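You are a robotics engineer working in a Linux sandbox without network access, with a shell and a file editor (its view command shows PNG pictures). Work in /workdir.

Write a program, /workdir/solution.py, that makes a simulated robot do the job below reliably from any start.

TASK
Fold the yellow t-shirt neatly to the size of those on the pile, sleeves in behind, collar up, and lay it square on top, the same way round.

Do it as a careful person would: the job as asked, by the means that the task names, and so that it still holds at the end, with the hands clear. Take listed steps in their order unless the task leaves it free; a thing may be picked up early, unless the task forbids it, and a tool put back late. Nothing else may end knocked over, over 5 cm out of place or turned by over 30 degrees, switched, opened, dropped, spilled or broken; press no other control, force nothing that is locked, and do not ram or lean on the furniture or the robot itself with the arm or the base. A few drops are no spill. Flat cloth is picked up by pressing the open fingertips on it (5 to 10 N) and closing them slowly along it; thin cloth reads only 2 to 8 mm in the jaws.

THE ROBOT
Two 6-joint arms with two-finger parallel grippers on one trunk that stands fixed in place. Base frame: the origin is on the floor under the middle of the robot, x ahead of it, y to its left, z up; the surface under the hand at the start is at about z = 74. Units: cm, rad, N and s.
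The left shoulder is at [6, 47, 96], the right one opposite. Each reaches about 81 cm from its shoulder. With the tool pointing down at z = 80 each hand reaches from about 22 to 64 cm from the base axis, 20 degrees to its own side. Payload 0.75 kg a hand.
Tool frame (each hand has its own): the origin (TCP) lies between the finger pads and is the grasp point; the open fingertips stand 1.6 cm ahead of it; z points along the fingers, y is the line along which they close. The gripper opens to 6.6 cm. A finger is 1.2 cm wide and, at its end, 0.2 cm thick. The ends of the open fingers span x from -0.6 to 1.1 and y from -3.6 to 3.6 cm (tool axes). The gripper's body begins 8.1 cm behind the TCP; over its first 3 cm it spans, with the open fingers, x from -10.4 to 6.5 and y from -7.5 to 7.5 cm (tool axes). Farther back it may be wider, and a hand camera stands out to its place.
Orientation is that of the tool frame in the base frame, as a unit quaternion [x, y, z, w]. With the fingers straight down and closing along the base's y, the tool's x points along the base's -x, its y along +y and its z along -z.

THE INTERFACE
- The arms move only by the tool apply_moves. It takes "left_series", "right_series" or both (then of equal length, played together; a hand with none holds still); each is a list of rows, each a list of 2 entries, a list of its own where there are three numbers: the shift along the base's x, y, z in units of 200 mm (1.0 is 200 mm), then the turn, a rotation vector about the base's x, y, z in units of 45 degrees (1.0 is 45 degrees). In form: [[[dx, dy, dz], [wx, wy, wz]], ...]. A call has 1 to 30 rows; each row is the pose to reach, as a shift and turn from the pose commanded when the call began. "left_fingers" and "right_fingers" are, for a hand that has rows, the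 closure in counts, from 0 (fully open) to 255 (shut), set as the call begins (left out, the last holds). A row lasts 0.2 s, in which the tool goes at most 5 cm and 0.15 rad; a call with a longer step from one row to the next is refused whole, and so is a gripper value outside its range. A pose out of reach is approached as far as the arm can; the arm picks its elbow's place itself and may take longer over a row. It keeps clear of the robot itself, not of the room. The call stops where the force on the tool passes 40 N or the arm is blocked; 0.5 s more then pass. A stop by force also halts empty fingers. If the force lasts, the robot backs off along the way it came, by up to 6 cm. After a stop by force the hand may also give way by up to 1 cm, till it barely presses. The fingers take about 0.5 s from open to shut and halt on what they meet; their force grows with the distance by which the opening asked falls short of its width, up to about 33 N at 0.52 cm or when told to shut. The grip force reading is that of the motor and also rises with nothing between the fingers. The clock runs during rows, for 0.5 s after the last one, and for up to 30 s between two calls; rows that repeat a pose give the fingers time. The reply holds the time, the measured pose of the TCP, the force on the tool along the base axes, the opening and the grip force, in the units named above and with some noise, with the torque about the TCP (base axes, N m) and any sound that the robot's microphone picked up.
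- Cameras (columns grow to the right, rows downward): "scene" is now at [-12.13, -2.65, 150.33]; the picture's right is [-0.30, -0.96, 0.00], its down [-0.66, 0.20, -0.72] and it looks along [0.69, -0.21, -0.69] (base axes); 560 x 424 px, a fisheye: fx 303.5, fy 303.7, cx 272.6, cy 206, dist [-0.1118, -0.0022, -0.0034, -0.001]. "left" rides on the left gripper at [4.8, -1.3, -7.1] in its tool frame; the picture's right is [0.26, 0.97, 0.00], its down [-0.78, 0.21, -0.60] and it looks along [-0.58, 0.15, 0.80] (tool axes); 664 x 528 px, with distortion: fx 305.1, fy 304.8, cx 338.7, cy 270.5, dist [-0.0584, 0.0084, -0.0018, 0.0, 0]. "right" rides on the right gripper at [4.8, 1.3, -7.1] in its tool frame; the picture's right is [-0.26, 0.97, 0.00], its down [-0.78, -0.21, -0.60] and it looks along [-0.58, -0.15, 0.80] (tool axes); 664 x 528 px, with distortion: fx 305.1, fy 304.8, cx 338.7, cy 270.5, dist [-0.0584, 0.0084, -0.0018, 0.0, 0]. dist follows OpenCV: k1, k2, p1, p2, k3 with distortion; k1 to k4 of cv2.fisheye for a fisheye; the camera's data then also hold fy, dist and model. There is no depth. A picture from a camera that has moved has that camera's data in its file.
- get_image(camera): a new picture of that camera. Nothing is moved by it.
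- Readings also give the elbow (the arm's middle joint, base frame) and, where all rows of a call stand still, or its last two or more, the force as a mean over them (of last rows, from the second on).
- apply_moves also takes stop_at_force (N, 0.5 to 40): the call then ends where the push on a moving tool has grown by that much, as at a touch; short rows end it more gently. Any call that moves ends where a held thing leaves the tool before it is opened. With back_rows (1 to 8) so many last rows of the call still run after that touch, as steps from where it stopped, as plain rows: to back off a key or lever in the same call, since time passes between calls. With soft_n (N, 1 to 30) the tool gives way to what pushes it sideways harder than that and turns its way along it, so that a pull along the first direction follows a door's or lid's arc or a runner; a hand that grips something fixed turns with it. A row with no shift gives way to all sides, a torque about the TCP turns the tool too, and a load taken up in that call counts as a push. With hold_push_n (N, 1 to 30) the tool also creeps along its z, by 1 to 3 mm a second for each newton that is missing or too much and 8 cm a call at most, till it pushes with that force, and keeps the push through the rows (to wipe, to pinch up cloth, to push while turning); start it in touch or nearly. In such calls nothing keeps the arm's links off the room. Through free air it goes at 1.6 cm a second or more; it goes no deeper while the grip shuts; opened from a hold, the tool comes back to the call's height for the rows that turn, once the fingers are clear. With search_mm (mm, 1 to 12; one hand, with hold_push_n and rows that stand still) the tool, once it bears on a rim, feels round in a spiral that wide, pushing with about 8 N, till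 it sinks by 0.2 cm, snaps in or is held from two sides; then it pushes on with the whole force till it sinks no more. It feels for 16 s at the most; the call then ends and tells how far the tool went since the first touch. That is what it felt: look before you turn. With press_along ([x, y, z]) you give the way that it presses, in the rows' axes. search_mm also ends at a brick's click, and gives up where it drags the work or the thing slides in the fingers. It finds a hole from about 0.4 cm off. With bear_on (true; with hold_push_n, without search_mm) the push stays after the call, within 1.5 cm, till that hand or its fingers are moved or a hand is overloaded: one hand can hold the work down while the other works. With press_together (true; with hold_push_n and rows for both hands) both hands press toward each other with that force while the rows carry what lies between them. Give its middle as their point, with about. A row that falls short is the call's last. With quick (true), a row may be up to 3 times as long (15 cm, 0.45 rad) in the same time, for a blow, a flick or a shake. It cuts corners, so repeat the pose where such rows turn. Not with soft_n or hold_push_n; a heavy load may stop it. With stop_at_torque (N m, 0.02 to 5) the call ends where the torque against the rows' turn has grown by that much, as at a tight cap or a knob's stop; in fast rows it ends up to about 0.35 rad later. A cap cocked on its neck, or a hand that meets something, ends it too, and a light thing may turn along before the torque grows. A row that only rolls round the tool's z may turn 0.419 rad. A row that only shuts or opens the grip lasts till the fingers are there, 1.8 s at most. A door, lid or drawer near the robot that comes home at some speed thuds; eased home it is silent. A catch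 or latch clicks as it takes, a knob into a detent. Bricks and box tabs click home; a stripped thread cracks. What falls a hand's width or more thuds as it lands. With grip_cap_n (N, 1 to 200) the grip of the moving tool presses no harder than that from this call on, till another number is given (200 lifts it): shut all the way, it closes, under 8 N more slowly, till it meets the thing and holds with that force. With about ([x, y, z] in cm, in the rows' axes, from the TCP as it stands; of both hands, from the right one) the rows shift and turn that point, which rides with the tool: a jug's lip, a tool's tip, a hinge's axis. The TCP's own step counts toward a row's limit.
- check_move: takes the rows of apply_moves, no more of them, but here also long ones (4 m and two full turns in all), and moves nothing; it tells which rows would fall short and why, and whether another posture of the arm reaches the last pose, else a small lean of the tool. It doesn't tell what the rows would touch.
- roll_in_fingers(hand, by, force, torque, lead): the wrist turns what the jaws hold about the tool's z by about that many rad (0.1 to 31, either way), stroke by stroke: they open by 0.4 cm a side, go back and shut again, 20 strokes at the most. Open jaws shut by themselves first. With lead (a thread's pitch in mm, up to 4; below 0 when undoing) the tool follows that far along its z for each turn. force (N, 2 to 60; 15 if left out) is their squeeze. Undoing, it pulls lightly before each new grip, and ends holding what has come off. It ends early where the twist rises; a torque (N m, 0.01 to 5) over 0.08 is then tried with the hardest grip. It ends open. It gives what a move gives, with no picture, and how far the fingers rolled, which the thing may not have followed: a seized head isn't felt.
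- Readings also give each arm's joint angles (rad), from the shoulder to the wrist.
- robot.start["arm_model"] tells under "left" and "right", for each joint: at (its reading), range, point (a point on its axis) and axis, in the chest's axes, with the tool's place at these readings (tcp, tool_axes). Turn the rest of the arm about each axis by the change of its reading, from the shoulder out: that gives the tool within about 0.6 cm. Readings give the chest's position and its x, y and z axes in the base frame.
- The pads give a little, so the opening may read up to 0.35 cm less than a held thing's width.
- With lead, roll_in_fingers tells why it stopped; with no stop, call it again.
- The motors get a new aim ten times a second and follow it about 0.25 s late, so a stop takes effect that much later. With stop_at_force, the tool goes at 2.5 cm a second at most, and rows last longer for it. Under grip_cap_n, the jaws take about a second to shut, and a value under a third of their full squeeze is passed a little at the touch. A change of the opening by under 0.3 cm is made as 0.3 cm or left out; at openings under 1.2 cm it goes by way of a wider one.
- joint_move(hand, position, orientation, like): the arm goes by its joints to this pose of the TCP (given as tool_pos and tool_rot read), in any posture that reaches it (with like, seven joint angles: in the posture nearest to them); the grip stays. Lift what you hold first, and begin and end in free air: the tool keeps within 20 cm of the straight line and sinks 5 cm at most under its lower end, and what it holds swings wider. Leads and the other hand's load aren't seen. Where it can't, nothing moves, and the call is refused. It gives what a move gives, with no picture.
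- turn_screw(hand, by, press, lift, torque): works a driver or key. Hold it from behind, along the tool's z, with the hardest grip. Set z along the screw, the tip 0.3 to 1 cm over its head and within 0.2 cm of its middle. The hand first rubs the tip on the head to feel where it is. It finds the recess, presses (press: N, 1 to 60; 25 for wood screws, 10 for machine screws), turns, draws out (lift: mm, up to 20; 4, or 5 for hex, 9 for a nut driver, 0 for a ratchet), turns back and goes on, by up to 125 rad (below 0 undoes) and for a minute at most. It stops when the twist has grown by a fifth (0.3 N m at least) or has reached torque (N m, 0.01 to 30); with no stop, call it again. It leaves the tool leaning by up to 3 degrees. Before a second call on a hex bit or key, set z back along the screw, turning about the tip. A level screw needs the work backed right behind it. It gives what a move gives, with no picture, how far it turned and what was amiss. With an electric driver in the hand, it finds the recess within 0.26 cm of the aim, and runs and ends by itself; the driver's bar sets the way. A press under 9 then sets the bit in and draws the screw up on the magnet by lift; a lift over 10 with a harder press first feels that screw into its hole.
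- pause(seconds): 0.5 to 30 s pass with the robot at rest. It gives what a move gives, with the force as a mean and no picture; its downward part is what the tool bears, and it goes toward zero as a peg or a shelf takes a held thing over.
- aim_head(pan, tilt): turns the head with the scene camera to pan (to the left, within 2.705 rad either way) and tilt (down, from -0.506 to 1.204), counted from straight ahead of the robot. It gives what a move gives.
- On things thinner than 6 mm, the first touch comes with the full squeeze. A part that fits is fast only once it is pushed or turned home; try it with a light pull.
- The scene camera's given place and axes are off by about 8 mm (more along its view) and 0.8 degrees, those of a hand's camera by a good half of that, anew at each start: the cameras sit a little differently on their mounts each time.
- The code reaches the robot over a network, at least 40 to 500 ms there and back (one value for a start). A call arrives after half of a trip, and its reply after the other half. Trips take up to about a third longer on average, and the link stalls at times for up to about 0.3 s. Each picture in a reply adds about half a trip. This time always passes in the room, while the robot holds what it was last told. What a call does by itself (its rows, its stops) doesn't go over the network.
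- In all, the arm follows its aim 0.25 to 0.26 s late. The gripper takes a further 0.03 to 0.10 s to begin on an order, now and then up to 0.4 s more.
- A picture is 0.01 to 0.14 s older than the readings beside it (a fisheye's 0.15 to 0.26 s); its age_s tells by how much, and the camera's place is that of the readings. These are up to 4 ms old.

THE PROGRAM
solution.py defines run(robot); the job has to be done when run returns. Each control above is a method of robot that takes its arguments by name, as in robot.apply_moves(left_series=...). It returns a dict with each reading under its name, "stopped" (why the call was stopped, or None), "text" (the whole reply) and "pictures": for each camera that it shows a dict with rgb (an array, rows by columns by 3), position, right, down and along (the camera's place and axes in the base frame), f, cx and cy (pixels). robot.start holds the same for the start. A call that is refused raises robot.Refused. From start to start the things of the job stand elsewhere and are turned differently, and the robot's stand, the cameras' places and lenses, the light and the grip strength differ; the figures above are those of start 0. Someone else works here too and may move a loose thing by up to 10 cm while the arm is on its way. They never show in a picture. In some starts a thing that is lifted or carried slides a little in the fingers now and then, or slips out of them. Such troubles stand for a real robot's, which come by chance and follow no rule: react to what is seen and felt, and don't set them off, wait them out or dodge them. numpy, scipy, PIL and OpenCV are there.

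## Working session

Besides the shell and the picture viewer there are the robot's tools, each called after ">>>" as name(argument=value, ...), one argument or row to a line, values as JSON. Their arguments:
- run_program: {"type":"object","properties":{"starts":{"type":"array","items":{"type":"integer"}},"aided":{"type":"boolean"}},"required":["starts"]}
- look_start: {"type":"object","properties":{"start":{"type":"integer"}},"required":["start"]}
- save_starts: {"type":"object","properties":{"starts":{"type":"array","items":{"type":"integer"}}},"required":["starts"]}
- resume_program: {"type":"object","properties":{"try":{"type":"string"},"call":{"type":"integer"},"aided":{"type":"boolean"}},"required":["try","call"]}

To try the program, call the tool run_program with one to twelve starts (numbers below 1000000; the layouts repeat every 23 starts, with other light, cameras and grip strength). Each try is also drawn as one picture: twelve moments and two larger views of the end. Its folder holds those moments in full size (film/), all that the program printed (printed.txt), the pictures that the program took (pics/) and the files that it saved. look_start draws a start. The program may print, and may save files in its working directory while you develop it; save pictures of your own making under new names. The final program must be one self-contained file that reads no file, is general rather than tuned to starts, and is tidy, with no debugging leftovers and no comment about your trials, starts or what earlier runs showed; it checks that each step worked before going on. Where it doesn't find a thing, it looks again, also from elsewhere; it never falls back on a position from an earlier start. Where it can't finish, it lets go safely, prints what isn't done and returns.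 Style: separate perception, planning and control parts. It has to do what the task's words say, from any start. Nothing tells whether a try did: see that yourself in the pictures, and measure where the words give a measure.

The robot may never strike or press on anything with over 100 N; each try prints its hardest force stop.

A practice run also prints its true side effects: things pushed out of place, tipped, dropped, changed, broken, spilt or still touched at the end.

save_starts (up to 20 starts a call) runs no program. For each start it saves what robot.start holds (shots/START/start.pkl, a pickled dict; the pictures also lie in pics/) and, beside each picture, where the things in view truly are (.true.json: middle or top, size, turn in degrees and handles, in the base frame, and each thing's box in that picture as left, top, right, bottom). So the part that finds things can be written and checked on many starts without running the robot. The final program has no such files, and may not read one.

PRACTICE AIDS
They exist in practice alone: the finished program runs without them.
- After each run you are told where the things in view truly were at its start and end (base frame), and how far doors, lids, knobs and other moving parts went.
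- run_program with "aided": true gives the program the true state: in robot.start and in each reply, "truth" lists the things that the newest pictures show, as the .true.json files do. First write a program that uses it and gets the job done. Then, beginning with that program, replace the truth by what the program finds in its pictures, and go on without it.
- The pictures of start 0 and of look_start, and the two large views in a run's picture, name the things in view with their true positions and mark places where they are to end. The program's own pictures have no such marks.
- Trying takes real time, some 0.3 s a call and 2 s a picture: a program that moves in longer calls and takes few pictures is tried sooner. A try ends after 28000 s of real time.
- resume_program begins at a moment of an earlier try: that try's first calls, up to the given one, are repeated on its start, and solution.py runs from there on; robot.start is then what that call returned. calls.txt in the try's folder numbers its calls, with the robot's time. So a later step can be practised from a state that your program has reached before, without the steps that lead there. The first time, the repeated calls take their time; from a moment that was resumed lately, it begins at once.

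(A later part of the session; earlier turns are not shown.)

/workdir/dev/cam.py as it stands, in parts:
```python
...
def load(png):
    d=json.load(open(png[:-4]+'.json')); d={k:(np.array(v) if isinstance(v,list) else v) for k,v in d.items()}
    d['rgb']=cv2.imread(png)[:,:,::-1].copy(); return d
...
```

>>> run_program(
  starts=[29,52,75],
)

```text
start 29: the program ran to its end; ended at 70 s after 45 calls; force stops 6, the hardest at 62 N; side effects: none; picture: runs/006_start29/film.png
truly, at the start (base frame, cm): yellow t-shirt middle [45.6, 4.0, 74.2], its own corners (two of the hem, then the upper outer ends) [[25.1, -11.1, 74.2], [25.1, 19.1, 74.3], [55.7, 27.0, 74.3], [55.7, -19.0, 74.3]], the middle of its top edge [63.6, 4.0, 74.2], 100% lying open; folded yellow t-shirt middle [36.8, -29.3, 77.0], turned -95.0 degrees; folded yellow t-shirt middle [37.2, -30.0, 75.0], turned -98.0 degrees
truly, at the end (base frame, cm): yellow t-shirt middle [45.6, 4.0, 74.2], its own corners (two of the hem, then the upper outer ends) [[25.1, -11.1, 74.2], [25.1, 19.1, 74.3], [55.7, 27.0, 74.3], [55.7, -19.0, 74.3]], the middle of its top edge [63.6, 4.0, 74.2], 100% lying open; folded yellow t-shirt middle [36.8, -29.3, 77.0], turned -95.0 degrees; folded yellow t-shirt middle [37.2, -30.0, 75.0], turned -98.0 degrees
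 pos [30.4  29.66 75.77] err [0. 0. 0.] rot [-1.  -2.4 -3.7] F [-1.5, 4.0, 12.2] w 6.47 gf 0.1 stop stopped in row 3 (left hand): the force on the tool passed its limit at 48 N (the readings are from after the stop); the commanded pose is now the measured one
[51.8] z74 left pos [30.48 29.69 75.77] err [0. 0. 0.] rot [-1.5 -3.  -4.9] F [0.6, -1.0, -0.1] w 6.58 gf 0.4 stop stopped in row 2 (left hand): the force on the tool passed its limit at 62 N (the readings are from after the stop); the commanded pose is now the measured one
[52.9] z76 left pos [30.28 29.75 75.76] err [ 0.28 -0.25 -0.24] rot [-1.7 -3.1 -3.8] F [4.9, -3.7, -0.6] w 6.61 gf 0.1 stop None
[54.0] z78 left pos [29.96 29.99 77.32] err [-0.04 -0.01 -0.68] rot [-1.3 -2.3 -4. ] F [1.6, -1.7, -3.8] w 6.61 gf 0.0 stop None
[57.7] z77 left pos [55.28 35.79 77.23] err [ 0.28 -0.21  0.23] rot [-2.1 -3.3 -4. ] F [1.6, 0.3, 2.3] w 6.61 gf 0.0 stop None
[58.8] z75 left pos [55.31 35.77 75.8 ] err [ 0.31 -0.23  0.8 ] rot [-2.2 -3.6 -4.4] F [-3.4, 2.4, 13.5] w 6.54 gf 0.0 stop None
[59.9] z74 left pos [55.39 35.78 75.73] err [ 0.39 -0.22  1.73] rot [-2.3 -3.9 -5.4] F [-9.8, 3.1, 28.5] w 6.54 gf 0.0 stop None
[61.1] z73 left pos [55.43 35.72 75.78] err [0. 0. 0.] rot [-2.3 -4.  -6.5] F [-2.0, 1.3, 6.9] w 6.58 gf 0.1 stop stopped in row 2 (left hand): the force on the tool passed its limit at 49 N (the readings are from after the stop); the commanded pose is now the measured one
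[62.5] z72 left pos [55.64 35.67 75.82] err [0. 0. 0.] rot [-2.3 -5.  -9.1] F [-2.2, 1.4, 7.2] w 6.58 gf 0.0 stop stopped in row 3 (left hand): the force on the tool passed its limit at 51 N (the readings are from after the stop); the commanded pose is now the measured one
[63.6] z74 left pos [55.64 35.72 75.8 ] err [ 0.64 -0.28  1.8 ] rot [-2.8 -6.4 -9.1] F [-4.3, 1.4, 20.9] w 6.58 gf 0.1 stop None
[64.7] z76 left pos [55.36 35.79 75.84] err [ 0.36 -0.21 -0.16] rot [-2.6 -5.5 -8.3] F [6.1, -1.9, 0.2] w 6.61 gf 0.2 stop None
[65.8] z78 left pos [54.86 35.92 76.7 ] err [-0.14 -0.08 -1.3 ] rot [-2.4 -4.1 -8.3] F [6.6, -1.4, -3.7] w 6.61 gf 0.0 stop None
[67.5] hold left pos [55.22 35.84 76.75] err [ 0.22 -0.16 -1.25] rot [-2.6 -5.2 -8.3] F [-0.9, 0.6, 1.0] w 6.61 gf 0.0 stop None
[68.6] after left pos [55.23 35.83 76.74] err [ 0.23 -0.17 -1.26] rot [-2.6 -5.2 -8.3] F [-1.0, 0.6, 0.8] w 6.61 gf 0.1 stop None
[69.9] up left pos [54.95 35.91 82.56] err [-0.05 -0.09 -3.44] rot [-2.3 -3.3 -8.5] F [-2.1, -0.4, -4.1] w 6.61 gf 0.0 stop None

start 52: the program ran to its end; ended at 66 s after 45 calls; force stops 6, the hardest at 57 N; side effects: none; picture: runs/006_start52/film.png
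truly, at the start (base frame, cm): yellow t-shirt middle [45.6, 4.0, 74.2], its own corners (two of the hem, then the upper outer ends) [[25.1, -11.1, 74.2], [25.1, 19.1, 74.3], [55.7, 27.0, 74.3], [55.7, -19.0, 74.3]], the middle of its top edge [63.6, 4.0, 74.2], 100% lying open; folded yellow t-shirt middle [36.8, -29.3, 77.0], turned -95.0 degrees; folded yellow t-shirt middle [37.2, -30.0, 75.0], turned -98.0 degrees
truly, at the end (base frame, cm): yellow t-shirt middle [45.6, 4.0, 74.2], its own corners (two of the hem, then the upper outer ends) [[25.1, -11.1, 74.2], [25.1, 19.1, 74.3], [55.7, 27.0, 74.3], [55.7, -19.0, 74.3]], the middle of its top edge [63.6, 4.0, 74.2], 100% lying open; folded yellow t-shirt middle [36.8, -29.3, 77.0], turned -95.0 degrees; folded yellow t-shirt middle [37.2, -30.0, 75.0], turned -98.0 degrees
 [30.39 29.88 75.79] err [0. 0. 0.] rot [-0.8 -2.6 -4.5] F [-1.7, 2.7, 8.4] w 6.54 gf 0.1 stop stopped in row 3 (left hand): the force on the tool passed its limit at 52 N (the readings are from after the stop); the commanded pose is now the measured one
[49.0] z74 left pos [30.43 29.87 75.79] err [0. 0. 0.] rot [-0.8 -3.  -5.3] F [-2.2, 3.3, 9.1] w 6.54 gf 0.1 stop stopped in row 2 (left hand): the force on the tool passed its limit at 48 N (the readings are from after the stop); the commanded pose is now the measured one
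[50.0] z76 left pos [30.29 29.94 75.78] err [ 0.29 -0.06 -0.22] rot [-1.  -3.1 -4.5] F [6.8, -3.4, -0.7] w 6.59 gf 0.1 stop None
[51.0] z78 left pos [30.01 30.1  77.44] err [ 0.01  0.1  -0.56] rot [-0.7 -2.6 -4.7] F [2.4, -1.4, -3.9] w 6.59 gf 0.2 stop None
[54.5] z77 left pos [55.15 35.79 77.15] err [ 0.15 -0.21  0.15] rot [-1.5 -3.4 -4.9] F [1.7, -1.2, 1.0] w 6.59 gf 0.1 stop None
[55.5] z75 left pos [55.23 35.77 75.82] err [ 0.23 -0.23  0.82] rot [-1.5 -3.8 -5.5] F [-4.3, 1.2, 17.0] w 6.57 gf 0.0 stop None
[56.5] z74 left pos [55.28 35.77 75.76] err [ 0.28 -0.23  1.76] rot [-1.6 -3.9 -6.3] F [-13.1, 4.3, 26.5] w 6.55 gf 0.1 stop None
[57.6] z73 left pos [55.33 35.74 75.82] err [0. 0. 0.] rot [-1.5 -4.1 -7.6] F [-0.5, 1.0, 8.7] w 6.59 gf 0.1 stop stopped in row 2 (left hand): the force on the tool passed its limit at 43 N (the readings are from after the stop); the commanded pose is now the measured one
[58.8] z72 left pos [55.44 35.68 75.86] err [0. 0. 0.] rot [-1.4 -5.1 -9.9] F [-1.7, 0.7, 8.1] w 6.59 gf 0.0 stop stopped in row 3 (left hand): the force on the tool passed its limit at 46 N (the readings are from after the stop); the commanded pose is now the measured one
[59.8] z74 left pos [55.47 35.71 75.84] err [ 0.47 -0.29  1.84] rot [ -1.7  -6.3 -10.3] F [-8.6, 2.0, 21.2] w 6.59 gf 0.1 stop None
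[60.8] z76 left pos [55.28 35.79 75.89] err [ 0.28 -0.21 -0.11] rot [-1.7 -5.7 -8.9] F [3.5, -1.1, 2.2] w 6.59 gf 0.1 stop None
[61.8] z78 left pos [54.74 35.91 76.78] err [-0.26 -0.09 -1.22] rot [-1.5 -4.4 -9.2] F [6.4, -1.5, -3.1] w 6.59 gf 0.1 stop None
[63.4] hold left pos [55.11 35.86 76.82] err [ 0.11 -0.14 -1.18] rot [-1.6 -5.4 -9.2] F [-2.5, 0.5, 0.9] w 6.59 gf 0.2 stop None
[64.5] after left pos [55.14 35.86 76.81] err [ 0.14 -0.14 -1.19] rot [-1.6 -5.4 -9.2] F [-1.1, -0.8, 1.2] w 6.59 gf 0.0 stop None
[65.7] up left pos [54.73 35.97 82.63] err [-0.27 -0.03 -3.37] rot [-1.4 -3.4 -9.2] F [-1.2, -0.1, -4.4] w 6.59 gf 0.0 stop None

start 75: the program ran to its end; ended at 71 s after 45 calls; force stops 4, the hardest at 57 N; side effects: none; picture: runs/006_start75/film.png
truly, at the start (base frame, cm): yellow t-shirt middle [45.6, 4.0, 74.2], its own corners (two of the hem, then the upper outer ends) [[25.1, -11.1, 74.2], [25.1, 19.1, 74.3], [55.7, 27.0, 74.3], [55.7, -19.0, 74.3]], the middle of its top edge [63.6, 4.0, 74.2], 100% lying open; folded yellow t-shirt middle [36.8, -29.3, 77.0], turned -95.0 degrees; folded yellow t-shirt middle [37.2, -30.0, 75.0], turned -98.0 degrees
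truly, at the end (base frame, cm): yellow t-shirt middle [45.6, 4.0, 74.2], its own corners (two of the hem, then the upper outer ends) [[25.1, -11.1, 74.2], [25.1, 19.1, 74.3], [55.7, 27.0, 74.3], [55.7, -19.0, 74.3]], the middle of its top edge [63.6, 4.0, 74.2], 100% lying open; folded yellow t-shirt middle [36.8, -29.3, 77.0], turned -95.0 degrees; folded yellow t-shirt middle [37.2, -30.0, 75.0], turned -98.0 degrees
 measured one
[48.6] z73 left pos [30.21 29.98 75.74] err [0. 0. 0.] rot [-1.4 -1.7 -3.6] F [0.1, 0.4, 6.1] w 6.56 gf 0.1 stop stopped in row 3 (left hand): the force on the tool passed its limit at 48 N (the readings are from after the stop); the commanded pose is now the measured one
[50.4] z72 left pos [30.46 29.81 75.72] err [0. 0. 0.] rot [-2.1 -2.6 -4.6] F [-0.6, 0.9, 6.3] w 6.56 gf 0.0 stop stopped in row 3 (left hand): the force on the tool passed its limit at 52 N (the readings are from after the stop); the commanded pose is now the measured one
[51.9] z74 left pos [30.45 29.83 75.76] err [0. 0. 0.] rot [-2.6 -3.6 -3.9] F [-0.2, -0.4, 6.1] w 6.6 gf 0.0 stop stopped in row 2 (left hand): the force on the tool passed its limit at 57 N (the readings are from after the stop); the commanded pose is now the measured one
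[53.0] z76 left pos [30.04 30.07 75.83] err [ 0.04  0.07 -0.17] rot [-2.3 -3.1 -3.9] F [4.4, -1.7, -4.0] w 6.6 gf 0.0 stop None
[54.2] z78 left pos [29.92 30.12 77.81] err [-0.08  0.12 -0.19] rot [-2.3 -3.  -3.9] F [3.2, -1.1, -3.6] w 6.6 gf 0.1 stop None
[57.9] z77 left pos [55.11 35.7  77.5 ] err [ 0.11 -0.3   0.5 ] rot [-2.9 -3.8 -4. ] F [1.6, -0.4, 1.8] w 6.6 gf 0.1 stop None
[59.0] z75 left pos [55.12 35.72 75.75] err [ 0.12 -0.28  0.75] rot [-3.  -3.8 -4.2] F [-1.4, 0.4, 10.4] w 6.6 gf 0.1 stop None
[60.2] z74 left pos [55.19 35.71 75.73] err [ 0.19 -0.29  1.73] rot [-3.1 -4.  -5.2] F [-11.2, 4.1, 23.2] w 6.56 gf 0.1 stop None
[61.5] z73 left pos [55.24 35.69 75.71] err [ 0.24 -0.31  2.71] rot [-3.1 -4.4 -6. ] F [-19.9, 6.9, 33.1] w 6.56 gf 0.2 stop None
[63.1] z72 left pos [55.41 35.62 75.78] err [ 0.41 -0.38  3.78] rot [-3.2 -4.8 -6.8] F [-5.8, 1.8, 12.7] w 6.6 gf 0.0 stop None
[64.2] z74 left pos [55.   35.69 75.82] err [ 0.   -0.31  1.82] rot [-3.1 -3.7 -6. ] F [4.2, -0.5, -2.3] w 6.6 gf 0.0 stop None
[65.4] z76 left pos [54.71 35.73 77.28] err [-0.29 -0.27  1.28] rot [-3.1 -2.9 -6.1] F [0.8, 0.0, -3.7] w 6.6 gf 0.0 stop None
[66.5] z78 left pos [54.73 35.75 79.17] err [-0.27 -0.25  1.17] rot [-3.  -2.6 -6.1] F [0.2, 0.1, -1.7] w 6.6 gf 0.0 stop None
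[68.2] hold left pos [55.24 35.65 79.29] err [ 0.24 -0.35  1.29] rot [-3.2 -4.1 -6. ] F [-4.2, 1.9, 1.1] w 6.6 gf 0.1 stop None
[69.5] after left pos [55.28 35.64 79.31] err [ 0.28 -0.36  1.31] rot [-3.2 -4.1 -6. ] F [-3.3, 1.3, 0.6] w 6.6 gf 0.1 stop None
[70.8] up left pos [55.25 35.67 85.64] err [ 0.25 -0.33 -0.36] rot [-3.  -2.6 -6. ] F [-1.5, 0.6, -3.8] w 6.6 gf 0.1 stop None
```

>>> save_starts(
  starts=[29,52,75,98,121,144,167,190,213,236,259],
)

```text
shots/29: start.pkl, pics/000_scene.true.json, pics/000_right.true.json, pics/000_left.true.json
shots/52: start.pkl, pics/000_scene.true.json, pics/000_right.true.json, pics/000_left.true.json
shots/75: start.pkl, pics/000_scene.true.json, pics/000_right.true.json, pics/000_left.true.json
shots/98: start.pkl, pics/000_scene.true.json, pics/000_right.true.json, pics/000_left.true.json
shots/121: start.pkl, pics/000_scene.true.json, pics/000_right.true.json, pics/000_left.true.json
shots/144: start.pkl, pics/000_scene.true.json, pics/000_right.true.json, pics/000_left.true.json
shots/167: start.pkl, pics/000_scene.true.json, pics/000_right.true.json, pics/000_left.true.json
shots/190: start.pkl, pics/000_scene.true.json, pics/000_right.true.json, pics/000_left.true.json
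shots/213: start.pkl, pics/000_scene.true.json, pics/000_right.true.json, pics/000_left.true.json
shots/236: start.pkl, pics/000_scene.true.json, pics/000_right.true.json, pics/000_left.true.json
shots/259: start.pkl, pics/000_scene.true.json, pics/000_right.true.json, pics/000_left.true.json
```

```bash
cd /workdir/dev; cat > kin.py <<'EOF'
import numpy as np
from scipy.spatial.transform import Rotation as Rot
class Kin:
    def __init__(s, m, chest=(0,0,96.)):
        use=[i for i,a in enumerate(m['axis']) if np.linalg.norm(a)>0.5]
        s.use=use; s.at=np.array(m['at'])[use]; s.pt=np.array(m['point'])[use]+chest
        s.ax=np.array(m['axis'])[use]; s.ax/=np.linalg.norm(s.ax,axis=1)[:,None]
        s.tcp=np.array(m['tcp'])+chest; s.R=Rot.from_matrix(np.array(m['tool_axes']).T).as_matrix(); s.rng=np.array(m['range'])[use]
    def fk(s,q):
        R=np.eye(3);t=np.zeros(3);pts=[];axs=[]
        for a,p,d in zip(s.ax,s.pt,q-s.at):
            pts.append(R@p+t);axs.append(R@a)
            r=Rot.from_rotvec(a*d).as_matrix(); t=t+R@(p-r@p); R=R@r
        P=R@s.tcp+t; axs=np.array(axs)
        J=np.vstack([np.cross(axs,P-np.array(pts)).T,axs.T])
        return P,Rot.from_matrix(R@s.R),J
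    def ik(s,p,r,q):
        q=np.array(q,float)
        for _ in range(40):
            P,R,J=s.fk(q); e=np.r_[p-P,(r*R.inv()).as_rotvec()*20]; J=J.copy(); J[3:]*=20
            if np.abs(e).max()<1e-3: break
            d=np.linalg.solve(J.T@J+0.01*np.eye(6),J.T@e); q+=d*min(1,0.4/np.abs(d).max())
        return q,np.abs(e).max()
EOF
cat > an3.py <<'EOF'
from kin import *; import pickle
np.set_printoptions(precision=2,suppress=True,linewidth=200)
for st in (29,75):
    m,log=pickle.load(open(f'../runs/006_start{st}/log.pkl','rb'))
    for h in ('left','right'):
        K=Kin(m[h]); prev=None; print(st,h)
        for tag,cmd,r in log[:(29 if h=='left' else 13)]:
            q=np.array(r[h+'_joint angles'])[K.use]; P,R,J=K.fk(q)
            qc,e=K.ik(cmd[h][0],Rot.from_quat(cmd[h][1]),q)
            Jm=J.copy();Jm[:3]/=100; tau=Jm.T@np.r_[r[h+'_ft_force'],r[h+'_moment']]
            if prev is not None: print(tag[:3],'dq',np.degrees(qc-prev).round(0),'err',np.degrees(q-qc),'tau',tau,'perr',r[h+'_tool_pos']-cmd[h][0], 'fk %.2f'%np.linalg.norm(P-r[h+'_tool_pos']))
            prev=qc
EOF
python3 an3.py | head -75
```

```text
29 left
big dq [ -5.  12.  -2.  -0. -11. -51.] err [-0.33 -0.64  0.45  1.1   0.64 -0.55] tau [ 0.13  0.34  2.11  0.05  1.51 -0.02] perr [-0.32  0.17  0.34] fk 0.05
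sma dq [  0.   6. -13.   0.   6.   0.] err [-0.44 -0.39  0.13  0.98  0.54 -0.44] tau [-0.3   0.98  2.69 -0.09  1.75 -0.  ] perr [-0.16  0.14  0.28] fk 0.04
sma dq [-2.  3. -4. -0.  1. -2.] err [-0.35 -0.55  0.75  0.98  0.13 -0.29] tau [-0.08  0.45  2.18 -0.02  1.6   0.03] perr [-0.31  0.14  0.11] fk 0.05
big dq [ 10. -25.  49.   0. -23.  98.] err [ 0.42  0.53 -0.26 -1.02  1.13  0.98] tau [-0.02 -0.25 -2.04  0.01 -1.12 -0.  ] perr [-0.21  0.28 -0.24] fk 0.05
sma dq [-0.  3.  1.  0. -4. -0.] err [ 0.66 -1.13 -0.14 -1.14  1.01  1.22] tau [ 0.2  -0.55 -0.17  0.17  0.21  0.04] perr [-0.09 -0.04  0.81] fk 0.03
sma dq [-2.  1. -7. -0.  6. -2.] err [ 0.61 -1.1   0.57 -1.14  0.5   1.16] tau [0.35 0.75 2.09 0.18 0.95 0.03] perr [-0.32  0.22  0.48] fk 0.03
big dq [ -3.   5.  -8.  -0.   3. -18.] err [ 0.4  -0.84  0.72 -0.56 -0.04  0.52] tau [-0.11  0.06  1.87 -0.06  1.16 -0.01] perr [-0.35  0.12  0.27] fk 0.05
sma dq [-0.  2.  2.  0. -3. -0.] err [ 0.4  -0.7  -0.41 -0.56  0.49  0.52] tau [ 0.09 -1.   -1.09 -0.02 -0.22 -0.03] perr [ 0.05 -0.21  0.74] fk 0.04
sma dq [-2. -1. -3. -0.  4. -2.] err [ 0.36 -0.02  0.58 -0.56 -0.09  0.88] tau [-0.04  1.03  1.82  0.02  0.72  0.  ] perr [-0.37  0.07 -0.23] fk 0.09
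big dq [12.  1.  4.  0. -4.  7.] err [ 0.4  -0.56 -0.16 -0.85  0.63  1.11] tau [ 0.01 -0.78 -1.3   0.04 -0.49  0.01] perr [-0.05 -0.07  0.52] fk 0.07
sma dq [-3.  2.  0.  0. -3. -3.] err [ 0.61 -1.12  0.19 -0.85  0.25  1.08] tau [ 0.04 -1.16 -0.98  0.01 -0.11 -0.  ] perr [-0.12 -0.14  0.8 ] fk 0.06
sma dq [-0.  1. -0.  0. -1. -0.] err [ 0.56 -1.09  0.45 -0.85  0.25  1.04] tau [ 0.25 -0.65 -0.06  0.06  0.35  0.01] perr [-0.22 -0.03  0.61] fk 0.02
big dq [-20.  11. -41.  -0.  29.   2.] err [ 0.29 -0.46  0.35 -0.61 -0.1   0.06] tau [-0.11  1.23  2.7  -0.06  1.79  0.02] perr [-0.13 -0.06  0.18] fk 0.08
sma dq [ 0.  1.  1. -0. -3.  0.] err [ 0.18 -0.6  -0.38 -0.61  0.14  0.07] tau [-0.01 -0.9  -0.88 -0.02 -0.27 -0.  ] perr [ 0.12 -0.08  0.73] fk 0.07
sma dq [ 1. -5.  5.  0. -1.  1.] err [-0.04  1.64  0.04 -0.61 -0.    0.02] tau [ 0.08 -0.08 -2.17  0.02 -1.75 -0.04] perr [ 0.01  0.27 -1.5 ] fk 0.02
big dq [ -7.  -2.   2.  -0.   0. -86.] err [-0.03  2.   -0.18  0.93  0.57 -0.07] tau [-0.33  1.17  0.58 -0.07 -0.18  0.04] perr [-0.34 -0.19 -1.66] fk 0.02
sma dq [  1.   4. -11.   0.   6.   1.] err [-0.48 -0.14 -0.12  0.93  0.65 -0.34] tau [-0.35  1.25  2.72 -0.1   1.81 -0.02] perr [-0.11  0.17  0.19] fk 0.02
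sma dq [-2. -4.  6. -0. -3. -2.] err [-0.27  2.06 -0.68  0.93  0.68 -0.43] tau [ 0.47 -0.42 -2.46  0.18 -1.87 -0.02] perr [-0.06 -0.1  -1.47] fk 0.03
big dq [17.  9. -7.  0. -4. 83.] err [-0.04 -0.64  0.8  -0.21  0.02  0.17] tau [ 0.43  1.14  2.73  0.18  1.9  -0.04] perr [-0.12  0.27  0.15] fk 0.06
sma dq [-1.  5. -6.  0.  0. -1.] err [ 0.29 -0.98  1.53 -0.35 -0.15  0.44] tau [0.1  1.27 2.68 0.08 1.93 0.03] perr [-0.44  0.14  0.18] fk 0.04
sma dq [ -0.   7. -11.   0.   4.  -0.] err [ 0.21 -0.91  1.54 -0.36 -0.33  0.37] tau [ 0.42  1.59  2.91  0.14  2.29 -0.01] perr [-0.3   0.13  0.09] fk 0.03
big dq [ -1. -28.  47.  -0. -16. -36.] err [ 0.25  1.26 -0.02  0.15  0.13  0.52] tau [-0.13 -0.57 -2.66 -0.02 -1.6   0.02] perr [-0.31 -0.14 -1.06] fk 0.08
sma dq [-1. -4.  4. -0.  0. -1.] err [ 0.22  1.4  -0.15  0.15 -0.11  0.26] tau [ 0.1  -0.42 -2.21  0.03 -1.41 -0.  ] perr [-0.09 -0.2  -1.01] fk 0.06
sma dq [-2. -1. -1. -0.  2. -2.] err [ 0.07  1.2   0.62  0.15 -0.4   0.11] tau [ 0.22  0.75 -0.4   0.07 -0.74 -0.01] perr [-0.34  0.04 -1.23] fk 0.05
abo dq [  2. -12.  42.   0. -30.   6.] err [ 0.1  -0.05 -0.51  0.13  1.19 -0.11] tau [-0.16  0.08 -1.66 -0.06 -0.95  0.01] perr [-0.06 -0.1   0.21] fk 0.05
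pre dq [ -0.   9.   1.   0. -10.  -0.] err [ 0.21 -1.93  0.11  0.12  0.61 -0.1 ] tau [-0.05 -1.02 -0.89 -0.01 -0.1   0.  ] perr [ 0.22 -0.3   0.97] fk 0.03
pre dq [ 0.  4. -0.  0. -4. -0.] err [ 0.1  -1.75  0.23  0.23  0.32 -0.2 ] tau [ 0.38 -0.77 -0.83  0.1  -0.12 -0.01] perr [ 0.24 -0.28  0.83] fk 0.03
pre dq [ 0. -1. -1. -0.  2.  0.] err [ 0.05 -0.61  1.23 -0.17 -2.23 -0.88] tau [-0.22 -2.22  0.3  -0.    0.52 -0.12] perr [0. 0. 0.] fk 0.02
29 right
big dq [-21. -16.  59.  -0. -44.   7.] err [ 0.68 -0.4   0.23 -0.22  0.57  0.69] tau [-0.04  0.03 -1.72  0.03 -0.96  0.05] perr [-0.4   0.09  0.15] fk 0.03
sma dq [ 3.  2.  0.  0. -2.  3.] err [ 0.09 -2.1   0.3  -0.22  0.59  0.33] tau [ 0.13 -0.61 -0.44  0.07  0.05 -0.01] perr [ 0.03 -0.04  1.07] fk 0.05
sma dq [-2. -2.  2. -0.  0. -2.] err [ 0.35 -0.74  0.5  -0.34  0.23  0.59] tau [ 0.22  0.27 -1.62  0.12 -1.22  0.03] perr [-0.32 -0.05  0.18] fk 0.04
big dq [ -6.  21. -51.  -0.  30. -72.] err [-0.11 -1.07  0.82  0.93  0.17 -0.33] tau [-0.21  0.47  1.87 -0.13  1.14  0.02] perr [-0.47  0.01  0.45] fk 0.05
sma dq [ -2.   3. -10.  -0.   7.  -2.] err [-0.11 -0.69  0.61  0.93  0.23 -0.22] tau [0.25 0.28 2.11 0.09 1.58 0.02] perr [-0.32  0.04  0.28] fk 0.07
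sma dq [ 1. -3. 10.  0. -7.  1.] err [-0.51  1.4  -0.15  0.99  0.78 -0.79] tau [ 0.22 -0.47 -2.26  0.07 -1.54  0.  ] perr [-0.18 -0.26 -1.06] fk 0.07
big dq [  6.  11. -20.   0.  -0.  65.] err [-0.25 -1.16  1.5   0.08 -0.69 -0.46] tau [-0.2   0.71  2.08 -0.06  1.51 -0.03] perr [-0.15 -0.36  0.25] fk 0.06
sma dq [-1. -4. 10.  0. -6. -1.] err [ 0.21  1.3   0.6  -0.11 -0.19 -0.06] tau [ 0.   -0.76 -2.47 -0.01 -1.66 -0.01] perr [-0.32 -0.08 -1.55] fk 0.07
sma dq [-2.  0. -3.  0.  3. -2.] err [ 0.27  0.86  1.04 -0.14 -0.43 -0.06] tau [ 0.15  1.38  0.88 -0.01  0.09 -0.02] perr [-0.43 -0.04 -1.41] fk 0.04
big dq [  1.   2.  -6.  -1.  10. -37.] err [-0.54 -0.75  0.78  0.97  0.13 -0.37] tau [ 0.14  0.97  2.39 -0.    1.63 -0.  ] perr [-0.19 -0.27  0.37] fk 0.11
sma dq [ 2.  0.  1. -0. -1.  2.] err [-0.51 -0.76  0.31  1.09  0.33 -0.75] tau [-0.09 -0.59 -0.36 -0.02  0.03 -0.03] perr [-0.14 -0.18  0.54] fk 0.02
sma dq [ 1.  3. -8. -0.  4.  1.] err [-0.43 -0.94  1.28  1.1  -0.29 -0.56] tau [ 0.14  1.27  2.49  0.12  1.72 -0.03] perr [-0.27 -0.2   0.22] fk 0.02
75 left
big dq [-12.  -2.  15.  -0. -14. -28.] err [ 0.08  1.07 -0.35  0.27  0.34 -0.05] tau [ 0.01 -0.04 -1.61 -0.01 -1.07 -0.02] perr [-0.04 -0.13 -0.59] fk 0.02
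sma dq [ 2. -4.  1.  0.  2.  2.] err [-0.41  1.19 -0.57  0.27  0.15 -0.48] tau [-0.15  0.23 -1.91 -0.11 -1.57 -0.01] perr [ 0.29 -0.06 -0.53] fk 0.05
sma dq [ 2. -4.  4.  0.  0.  2.] err [-0.4   1.12 -0.5   0.27  0.11 -0.41] tau [-0.12  0.11 -1.79 -0.12 -1.38 -0.05] perr [ 0.28 -0.07 -0.42] fk 0.05
big dq [ -6.  44. -43.   0.  -4.  28.] err [ 0.18 -1.37  2.47  0.08 -1.25 -0.18] tau [0.15 0.64 2.31 0.08 1.7  0.  ] perr [-0.54  0.12  0.04] fk 0.04
sma dq [-2.  3. -5.  0.  2. -2.] err [ 0.07 -1.11  2.09 -0.05 -1.03  0.09] tau [-0.25  1.5   3.05 -0.11  2.1  -0.  ] perr [-0.33  0.14 -0.03] fk 0.05
sma dq [ 1. -4.  9. -0. -5.  1.] err [-0.19  1.6   0.92  0.03 -0.56 -0.29] tau [ 0.37 -0.7  -2.71  0.15 -1.98 -0.03] perr [-0.43  0.47 -1.98] fk 0.05
big dq [  1. -45.  69.  -0. -22.  21.] err [ 0.06 -0.07  0.2  -0.46  0.34  0.38] tau [-0.21 -0.32 -2.28 -0.07 -1.14  0.01] perr [-0.15  0.23 -0.06] fk 0.03
sma dq [ 0.  3. -2.  0. -1.  0.] err [ 0.15 -1.59  1.05 -0.57  0.43  0.47] tau [-0.36  0.69  2.02 -0.14  1.03  0.02] perr [-0.41  0.41  0.44] fk 0.04
sma dq [-2. -3.  4. -0. -0. -2.] err [ 0.54 -0.13  0.03 -0.46  0.62  0.75] tau [ 0.26  0.06 -1.68  0.19 -0.99  0.02] perr [-0.24  0.01  0.04] fk 0.02
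big dq [  5.  24. -44.  -0.  20. -91.] err [-0.73 -0.55  0.43  1.22  0.55 -0.7 ] tau [ 0.15  0.62  2.17  0.01  1.19 -0.01] perr [-0.17  0.38  0.19] fk 0.03
sma dq [ 3. -3.  3.  0.  1.  3.] err [-0.74  1.48 -0.38  1.22  0.53 -1.34] tau [-0.3  -0.2  -2.37 -0.08 -1.71  0.02] perr [ 0.04  0.18 -0.98] fk 0.04
sma dq [-0.  3. -2. -0. -1. -0.] err [-0.64 -0.57  0.53  1.22  0.88 -1.29] tau [ 0.16  0.29  1.94  0.03  1.38 -0.02] perr [-0.3   0.44  0.18] fk 0.04
big dq [-5. -9. 12.  0. -2.  4.] err [-0.39  1.12 -0.23  1.22  0.46 -1.3 ] tau [ 0.13 -0.22 -2.08  0.09 -1.21 -0.02] perr [-0.18 -0.02 -0.72] fk 0.06
sma dq [ 3. -1.  3.  0. -2.  3.] err [-0.66  0.87 -0.05  1.21  0.53 -1.28] tau [-0.26 -0.41 -2.22 -0.08 -1.18 -0.03] perr [-0.11  0.19 -0.56] fk 0.02
sma dq [-0. -5.  4. -0.  2. -0.] err [-0.57  1.17 -0.48  1.1   0.49 -1.08] tau [-0.27 -0.24 -2.1  -0.06 -1.41 -0.01] perr [ 0.07  0.01 -0.52] fk 0.04
big dq [ 6. -6. 13.  0. -7.  9.] err [-0.86  0.54 -0.41  1.2   0.98 -1.79] tau [ 0.04  0.02 -1.69  0.   -0.98 -0.01] perr [-0.03  0.19 -0.11] fk 0.03
sma dq [-2.  1. -2. -0.  0. -2.] err [-0.59 -0.7   0.53  1.21  0.66 -1.52] tau [ 0.37  0.39  1.67  0.13  0.84 -0.02] perr [-0.41  0.29  0.18] fk 0.05
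sma dq [ 4.  3.  1.  0. -3.  4.] err [-0.8  -1.26 -0.1   1.2   0.93 -1.85] tau [-0.02 -0.67 -0.63 -0.08  0.06 -0.06] perr [-0.01  0.18  0.76] fk 0.04
big dq [-14.  14. -38.   0.  24.  40.] err [ 0.16 -0.78  0.87  0.14 -0.28 -0.1 ] tau [-0.1   0.31  2.23  0.03  1.45  0.07] perr [-0.31  0.05  0.16] fk 0.05
sma dq [ 2.  0.  2.  0. -3.  2.] err [-0.14 -0.77 -0.23  0.08  0.3  -0.11] tau [ 0.26 -1.09 -1.2   0.12 -0.29 -0.02] perr [0.05 0.08 0.7 ] fk 0.03
sma dq [-1. -5.  6. -0. -1. -1.] err [ 0.14  1.27 -0.15  0.08  0.07  0.17] tau [ 0.28 -0.15 -1.87  0.12 -1.17  0.01] perr [-0.05 -0.15 -0.86] fk 0.02
big dq [-5. -4.  9.  0. -5. 21.] err [ 0.27  0.75  0.12 -0.21 -0.01  0.01] tau [ 0.03 -0.41 -2.35  0.04 -1.33  0.02] perr [-0.14 -0.07 -0.59] fk 0.02
sma dq [-0.  4. -4. -0.  0. -0.] err [ 0.21 -1.13  1.17 -0.21 -0.44  0.24] tau [-0.    0.59  2.14  0.02  1.12  0.01] perr [-0.39  0.1   0.27] fk 0.06
sma dq [-3. -1. -1. -0.  2. -3.] err [ 0.31 -0.14  1.02 -0.21 -0.25  0.34] tau [ 0.1   0.84  1.53  0.02  0.53 -0.01] perr [-0.43  0.05 -0.38] fk 0.03
abo dq [  9.  -5.  39.   0. -34. -26.] err [-0.29 -0.58  0.3   0.25  0.55  0.29] tau [-0.11  0.02 -1.09  0.01 -0.6   0.03] perr [-0.21  0.22  0.15] fk 0.06
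pre dq [ -0.   9.   1.   0. -10.  -0.] err [-0.12 -2.17  0.81  0.35  0.31 -0.32] tau [ 0.17 -0.54 -0.64  0.09 -0.07  0.02] perr [-0.03  0.05  0.87] fk 0.03
pre dq [ 0.  4. -0.  0. -4. -0.] err [-0.12 -1.94  0.82  0.34  0.3  -0.43] tau [-0.21 -0.45 -0.64 -0.07 -0.13  0.  ] perr [-0.03  0.04  0.81] fk 0.03
pre dq [-0. -1. -0. -0.  2. -0.] err [-0.06 -0.55  1.15  0.46 -2.05 -2.37] tau [-0.49 -1.53 -0.72 -0.23 -0.05 -0.16] perr [0. 0. 0.] fk 0.05
75 right
big dq [-10.   5.  10.   0. -16. -13.] err [-0.05 -1.22  0.62  0.26  0.01 -0.07] tau [-0.1  -0.83 -0.18 -0.11  0.27 -0.02] perr [-0.12 -0.04  0.78] fk 0.08
sma dq [ 1. -3.  9.  0. -6.  1.] err [-0.3   0.89  0.29  0.25  0.07 -0.49] tau [-0.05 -0.18 -1.93 -0.07 -1.21 -0.01] perr [-0.15 -0.36 -0.81] fk 0.04
sma dq [-2. -3.  7. -0. -3. -2.] err [-0.05  0.89  0.25  0.25  0.05 -0.18] tau [-0.16 -0.4  -2.21 -0.12 -1.28 -0.04] perr [-0.31 -0.16 -0.76] fk 0.07
```

```bash
cd /workdir/dev; cat > an3b.py <<'EOF'
from kin import *; import pickle
from scipy.optimize import least_squares
np.set_printoptions(precision=2,suppress=True,linewidth=200)
for st in (29,52,75):
    m,log=pickle.load(open(f'../runs/006_start{st}/log.pkl','rb'))
    for h in ('left','right'):
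        K=Kin(m[h]); L=log[:25]
        qm=np.array([np.array(r[h+'_joint angles'])[K.use] for _,_,r in L])
        paths=[];q=qm[0];Js=[]
        for i in range(1,len(L)):
            p0,r0=L[i-1][1][h];p1,r1=L[i][1][h];r0=Rot.from_quat(r0);rv=(Rot.from_quat(r1)*r0.inv()).as_rotvec();P=[]
            for s in np.linspace(0.1,1,10):
                q,e=K.ik(p0+(p1-p0)*s,Rot.from_rotvec(rv*s)*r0,q);P.append(q)
            paths.append(np.array(P));Js.append([np.linalg.inv(K.fk(q)[2]) for q in P])
        def sim(x):
            d=np.radians(np.abs(x[6:12]));off=np.r_[x[:3],np.radians(x[3:6])];q=qm[0];out=[]
            for P,Ji in zip(paths,Js):
                for qc,ji in zip(P,Ji):
                    qc=qc+ji@off+np.radians(np.r_[0,x[12],x[13],0,0,0]); q=np.clip(q,qc-d,qc+d)
                out.append(q)
            return np.array(out)
        f=lambda x:np.r_[np.degrees(sim(x)-qm[1:]).ravel(),x[12:]*0.1]
        r=least_squares(f,np.r_[np.zeros(6),.3,1.3,.6,.2,.3,.2,0,0])
        pe=np.array([K.fk(a)[0]-K.fk(b)[0] for a,b in zip(sim(r.x),qm[1:])])
        print(st,h,'off',r.x[:6],'delta',np.abs(r.x[6:12]),'bias',r.x[12:],'rms',r.fun[:-2].reshape(-1,6).std(0),'pos rms',pe.std(0), 'init rot',np.degrees((Rot.from_quat([0,1,0,0])*Rot.from_quat(L[0][1][h][1]).inv()).as_rotvec()))
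EOF
python3 an3b.py
```

```text
29 left off [ 0.29  0.17  1.32  0.07 -1.79 -0.18] delta [0.1  1.02 0.4  1.32 0.14 0.01] bias [1.9  0.33] rms [0.27 0.19 0.21 0.68 0.34 0.3 ] pos rms [0.12 0.1  0.15] init rot [-0.46 -0.57  0.11]
29 right off [ 0.33  0.27  1.36  1.16 -1.49  0.08] delta [0.17 0.99 0.46 0.35 0.19 0.14] bias [1.19 1.29] rms [0.28 0.29 0.3  0.53 0.25 0.39] pos rms [0.11 0.17 0.22] init rot [ 0.57 -0.46 -0.11]
52 left off [ 0.11 -0.25  0.84 -0.99 -1.04 -0.22] delta [0.18 0.91 0.51 0.26 0.21 0.03] bias [0.96 1.02] rms [0.27 0.28 0.37 0.52 0.29 0.46] pos rms [0.1  0.1  0.21] init rot [-0.46 -0.46  0.11]
52 right off [ 0.01  0.07  1.14  1.02 -1.13  0.01] delta [0.15 0.96 0.35 0.5  0.12 0.07] bias [1.37 0.51] rms [0.34 0.25 0.23 0.65 0.24 0.59] pos rms [0.09 0.1  0.19] init rot [ 0.69 -0.34  0.  ]
75 left off [ 0.08  0.24  0.68 -0.09 -0.82 -0.43] delta [ 0.3   0.97  0.51 21.67  0.17  0.28] bias [1.07 0.21] rms [0.35 0.33 0.31 0.62 0.34 0.78] pos rms [0.09 0.07 0.22] init rot [-0.57 -0.46  0.  ]
75 right off [-0.37  0.26  1.26  1.97 -0.08 -0.47] delta [0.14 0.98 0.37 1.89 0.32 0.02] bias [ 1.78 -0.17] rms [0.27 0.25 0.27 0.56 0.26 0.34] pos rms [0.08 0.12 0.15] init rot [ 0.69 -0.46 -0.11]
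```

```bash
cd /workdir/dev; cat > ctl.py <<'EOF'
import time, pickle
import numpy as np, cv2
from scipy.spatial.transform import Rotation as Rot
np.set_printoptions(precision=2, suppress=True, linewidth=200)

HANDS = ('left', 'right')
TIP = 1.6
TABLE = 74.15
FULL = 6.6
FRICTION_LAG = np.radians([0.2, 1.0, 0.45, 0.3, 0.2, 0.15])
DOWN = Rot.from_quat([0, 1, 0, 0])


def unit(deg):
    return np.array([np.cos(np.radians(deg)), np.sin(np.radians(deg))])


def bearing(v):
    return np.degrees(np.arctan2(v[1], v[0]))


def wrap(deg):
    return (deg + 180) % 360 - 180


def attitude(yaw=0.0, lean=(0, 0)):
    """Fingers down, closing along unit(yaw + 90), then leant to point along lean (degrees, in x and y)."""
    return (Rot.from_rotvec(np.radians([lean[1], -lean[0], 0])) * Rot.from_euler('z', yaw, degrees=True) * DOWN)


class Pose:
    """Place of the point between the fingertips, and the tool's orientation."""
    def __init__(self, p, r):
        self.p, self.r = np.array(p, float), r

    @property
    def tcp(self):
        return self.p - TIP * self.r.apply([0, 0, 1])

    def moved(self, *shift):
        return Pose(self.p + np.array(shift, float), self.r)

    def at(self, z):
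        return Pose([self.p[0], self.p[1], z], self.r)

    def toward(self, other, s):
        return Pose(self.p + (other.p - self.p) * s, Rot.from_rotvec((other.r * self.r.inv()).as_rotvec() * s) * self.r)


class Arm:
    def __init__(self, name, start):
        m, chest = start['arm_model'][name], np.array(start['chest position'])
        self.name = name
        self.used = [i for i, a in enumerate(m['axis']) if np.linalg.norm(a) > 0.5]
        self.at = np.array(m['at'])[self.used]
        self.limits = np.array(m['range'])[self.used]
        self.points = np.array(m['point'])[self.used] + chest
        self.axes = np.array(m['axis'])[self.used]
        self.axes /= np.linalg.norm(self.axes, axis=1)[:, None]
        self.tcp0 = np.array(m['tcp']) + chest
        self.rot0 = Rot.from_matrix(np.array(m['tool_axes']).T).as_matrix()
        self.shoulder = self.points[1]
        self.hand_length = np.linalg.norm(self.tcp0 - self.points[4])
        self.lag = np.zeros(6)
        self.read(start)
        self.goal = self.pose
        self.command = (self.pose.tcp, self.pose.r)

    def read(self, reply):
        n = self.name
        r = Rot.from_quat(reply[n + '_tool_rot'])
        self.pose = Pose(np.array(reply[n + '_tool_pos']) + TIP * r.apply([0, 0, 1]), r)
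        self.q = np.array(reply[n + '_joint angles'])[self.used]
        self.width = reply[n + '_gripper_width']
        self.force = np.array(reply[n + '_ft_force'])

    def forward(self, q):
        R, t, points, axes = np.eye(3), np.zeros(3), [], []
        for turn, a, p in zip(Rot.from_rotvec(self.axes * (q - self.at)[:, None]).as_matrix(), self.axes, self.points):
            points.append(R @ p + t)
            axes.append(R @ a)
            t, R = t + R @ (p - turn @ p), R @ turn
        tcp, axes = R @ self.tcp0 + t, np.array(axes)
        return tcp, Rot.from_matrix(R @ self.rot0), np.vstack([np.cross(axes, tcp - np.array(points)).T, axes.T])

    def inverse(self, pose, q):
        weight = np.array([1, 1, 1, 20, 20, 20.])
        for _ in range(25):
            tcp, r, J = self.forward(q)
            e = np.r_[pose.tcp - tcp, (pose.r * r.inv()).as_rotvec()] * weight
            if np.abs(e).max() < 0.01:
                break
            J = J * weight[:, None]
            step = np.linalg.solve(J.T @ J + 0.3 * np.eye(6), J.T @ e)
            q = q + step * min(1, 0.4 / np.abs(step).max())
        return q

    def stretch(self, pose):
        return np.linalg.norm(pose.tcp - self.hand_length * pose.r.apply([0, 0, 1]) - self.shoulder)

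    def led(self, pose, q, lag):
        d = self.forward(q)[2] @ lag
        return pose.tcp + d[:3], Rot.from_rotvec(d[3:]) * pose.r

    def commands(self, path, lead):
        q, lag, out = self.q, self.lag, []
        for pose in path:
            nxt = self.inverse(pose, q)
            if lead:
                dq = nxt - q
                lag = lag + (FRICTION_LAG * np.sign(dq) - lag) * np.clip(np.abs(dq) / np.radians(0.5), 0, 1)
            q = nxt
            out.append(self.led(pose, q, lag))
        return out, lag


class Rig:
    def __init__(self, robot):
        self.robot, self.reply = robot, robot.start
        self.arm = {h: Arm(h, robot.start) for h in HANDS}
        self.n = 0

    def play(self, paths, width=None, touching=False, **options):
        """One call after the other along the paths. False if one was stopped."""
        count = max(len(p) for p in paths.values())
        paths = {h: list(p) + [p[-1]] * (count - len(p)) for h, p in paths.items()}
        planned, lags = {}, {}
        for h, path in paths.items():
            planned[h], lags[h] = self.arm[h].commands(path, 'hold_push_n' not in options)
            planned[h].insert(0, self.arm[h].command)
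        rows = {h: [] for h in paths}
        for k in range(count):
            steps = {h: (c[k + 1][0] - c[k][0], (c[k + 1][1] * c[k][1].inv()).as_rotvec()) for h, c in planned.items()}
            parts = max(int(max(np.linalg.norm(d) / 4.95, np.linalg.norm(w) / 0.148)) + 1 for d, w in steps.values())
            for h, (d, w) in steps.items():
                p, r = planned[h][k]
                rows[h] += [(p + d * i / parts, Rot.from_rotvec(w * i / parts) * r) for i in range(1, parts + 1)]
        total = len(next(iter(rows.values())))
        for h, w in (width or {}).items():
            options[h + '_fingers'] = int(np.clip(round(255 * (1 - w / FULL)), 0, 255))
        for i in range(0, total, 30):
            for h, row in rows.items():
                p0, r0 = self.arm[h].command
                options[h + '_series'] = [[((p - p0) / 20).tolist(), ((r * r0.inv()).as_rotvec() / (np.pi / 4)).tolist()] for p, r in row[i:i + 30]]
                self.arm[h].command = row[i:i + 30][-1]
            self.reply = self.robot.apply_moves(**options)
            if self.reply['stopped']:
                break
        stopped = self.reply['stopped']
        for h, arm in self.arm.items():
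            arm.read(self.reply)
            if h not in paths:
                continue
            arm.lag = np.zeros(6) if stopped or 'hold_push_n' in options else lags[h]
            arm.goal = arm.pose if stopped else paths[h][-1]
            if 'hold_push_n' in options:
                arm.goal = Pose(arm.pose.p, arm.goal.r)
            if stopped or not touching:
                arm.command = arm.led(arm.pose, arm.q, arm.lag)
        return not stopped

    def through(self, ways, step=4.5, **options):
        """Straight lines through the given poses; the hands reach theirs together."""
        paths = {h: [] for h in ways}
        now = {h: self.arm[h].goal for h in ways}
        for k in range(len(next(iter(ways.values())))):
            s = step[k] if isinstance(step, (list, tuple)) else step
            n = max(int(max(np.linalg.norm(w[k].tcp - now[h].tcp) / s, (w[k].r * now[h].r.inv()).magnitude() / 0.135)) + 1 for h, w in ways.items())
            for h, w in ways.items():
                paths[h] += [now[h].toward(w[k], i / n) for i in range(1, n + 1)]
                now[h] = w[k]
        return self.play(paths, **options)

    def reachable(self, h, p, yaw, lean=(0, 0), along=None, limit=58.5):
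        """Pose at p, leant further (along that bearing, or away from the shoulder) as far as the reach asks."""
        arm = self.arm[h]
        out = np.array(p[:2]) - arm.shoulder[:2]
        way = unit(bearing(out) if along is None else along)
        way = way if way @ out > 0 else -way
        for extra in np.arange(0, 50, 1.0):
            pose = Pose(p, attitude(yaw, np.array(lean) + extra * way))
            if arm.stretch(pose) <= limit:
                break
        return pose

    # development only
    def show(self, tag, hands=HANDS):
        for h in hands:
            a = self.arm[h]
            print(f"[{self.reply['clock']:.0f}] {tag} {h[0]} {a.pose.p.round(1)} err {(a.pose.p - a.goal.p).round(1)} rot {np.degrees((a.pose.r * a.goal.r.inv()).as_rotvec()).round(0)} lean {np.degrees(np.arccos(-a.pose.r.apply([0,0,1])[2])):.0f} Fz {a.force[2]} w {a.width} {self.reply['stopped'] or ''}")

    def pic(self, cam):
        r = self.robot.get_image(camera=cam)
        for t in r.get('truth', []):
            if t['name'] == 'yellow t-shirt' and cam == 'scene':
                print('   TRUTH', *[t[k] for k in ('centre', 'own_corners', 'neck', 'top_z', 'lies_open')])
        return r['pictures'][cam]
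EOF
cat > ops.py <<'EOF'


def pinch(b, poses, opening=3.5, force=7, pics=True, shift=None):
    hs = list(poses)
    b.through({h: [p.at(max(80, b.arm[h].goal.p[2] - 6)) if b.arm[h].goal.p[2] > 80 else b.arm[h].goal.at(80), p.at(80), p.at(75.0 if p.p[2] < 75 else p.p[2] + 0.8)] for h, p in poses.items()}, step=[4.5, 4.5, 2.5], width={h: opening for h in hs}); b.show('above', hs)
    b.play({h: [poses[h].at(b.arm[h].goal.p[2])] * 6 for h in hs}, hold_push_n=force); b.show('press', hs)
    sh = lambda h, k: [*(np.array(shift[h]) * min(1, k / 3)), 0] if shift else [0, 0, 0]
    b.play({h: [b.arm[h].goal.moved(*sh(h, k)) for k in range(1, 7)] for h in hs}, width={h: 0 for h in hs}, hold_push_n=force, grip_cap_n=30); b.show('closed', hs)
    if pics:
        for h in hs: b.pic(h)


def park(b, pic=True):
    b.through({h: [b.arm[h].goal.at(max(84, b.arm[h].goal.p[2])), Pose([32, s * 33, 98], attitude(-s * 20))] for h, s in (('left', 1), ('right', -1))}, width={h: FULL for h in HANDS})
    if pic: b.pic('scene')


def key(robot, table):
    pan = robot.start['head pan, tilt']
    return min(table, key=lambda e: abs(e[0] - pan[0]) + abs(e[1] - pan[1]))[2]
EOF
cat > mk.py <<'EOF'
"""mk.py experiment.py start... : builds solution.py, with VARIANTS keyed by the saved starts"""
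import sys, pickle
tab=[(*pickle.load(open(f'/workdir/shots/{s}/start.pkl','rb'))['head pan, tilt'],i) for i,s in enumerate(sys.argv[2:])]
open('/workdir/solution.py','w').write(open('ctl.py').read()+open('ops.py').read()+f'\nKEYS={tab}\n'+open(sys.argv[1]).read())
EOF
cat > e4.py <<'EOF'
def run(robot):
    b = Rig(robot); v = key(robot, KEYS); print('variant', v)
    robot.aim_head(pan=0.0, tilt=0.9)
    x0, y0 = 20.1, -1.0
    P = lambda u, w, z=TABLE: np.array([x0 + u, y0 + w, z])
    for s, far, near in ((1, 'left', 'right'), (-1, 'right', 'left')):
        if v < 3:   # under
            op = (3.5, 5.0, 2.5)[v]
            pinch(b, {far: b.reachable(far, P(33.5, 9 * s), 0, along=0), near: Pose(P(3, 9 * s), attitude(0, (-10, 0)))}, op)
            Hf, Hn = ((14, 8), (15, 11), (14, 8))[v]
            f = lambda k, dz=0, out=0: b.reachable(far, P(33.5, s * (9 - Hf * k + out), TABLE + Hf * k + dz), 0, along=None)
            n = lambda k, dz=0, out=0: Pose(P(3, s * (9 - Hn * k + out), TABLE + Hn * k + dz), attitude(0, (-10, 0)))
            b.through({far: [f(0.1, 1), f(0.5, 1), f(1, 1)], near: [n(0.1, 1), n(0.5, 1), n(1, 1)]}, step=2); b.show('up')
            b.pic('scene'); b.pic(near)
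            b.through({far: [f(0.5, 0, 1), f(0, 0.8, 0)], near: [n(0.5, 0, 1), n(0, 0.8, 0)]}, step=1.5); b.show('down')
            b.pic(far); b.pic(near)
            b.play({h: [b.arm[h].goal] * 1 for h in HANDS}, width={h: 3 for h in HANDS})
            b.through({h: [b.arm[h].goal.moved(0, s * 1.0, 0), b.arm[h].goal.moved(0, s * 2, 6)] for h in HANDS}, step=2)
            b.pic(far); b.pic(near)
        else:       # over
            op = (2.5, 3.5, 2.5)[v - 3]
            sl = np.array((26.8, 18.6) if v < 5 else (29.0, 19.5)); hem = np.array((3, 15.1 - op / 2 - 0.4))
            pinch(b, {far: b.reachable(far, P(sl[0], s * sl[1]), -27 * s, along=-27 * s), near: b.reachable(near, P(hem[0], s * hem[1]), s * 80, (0, 0), along=s * 80)}, op)
            ways = {}
            for h, g, yaw in ((far, sl, None), (near, hem, None)):
                d = g[1] - 9 - op / 4; ways[h] = []
                for a in np.linspace(0, np.pi, 9)[1:]:
                    k = a / np.pi
                    p = P(g[0], s * (9 + (g[1] - 9) * np.cos(a)), TABLE + 0.9 * d * np.sin(a) + 1.2 * min(1, 3 * k))
                    ways[h].append(b.reachable(h, p, -27 * s * (1 - 2 * k), (0, s * 20 * k)) if h == far else b.reachable(h, p, s * 80, (0, s * 35 * k)))
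            b.through({h: w[:4] for h, w in ways.items()}, step=2.5); b.show('mid'); b.pic('scene'); b.pic(near)
            b.through({h: w[4:] for h, w in ways.items()}, step=2.5); b.show('end'); b.pic(far); b.pic(near)
            b.play({h: [b.arm[h].goal] * 1 for h in HANDS}, width={h: 2 for h in HANDS})
            b.through({h: [b.arm[h].goal.moved(0, -s * 2.5, 0.5), b.arm[h].goal.moved(0, -s * 3, 6)] for h in HANDS}, step=2)
            b.pic(far); b.pic(near)
        park(b)
    b.through({'left': [Pose([30, 3, 100], attitude(0, (-15, 0)))]}); b.pic('left')
EOF
```

```text
(no output)
```

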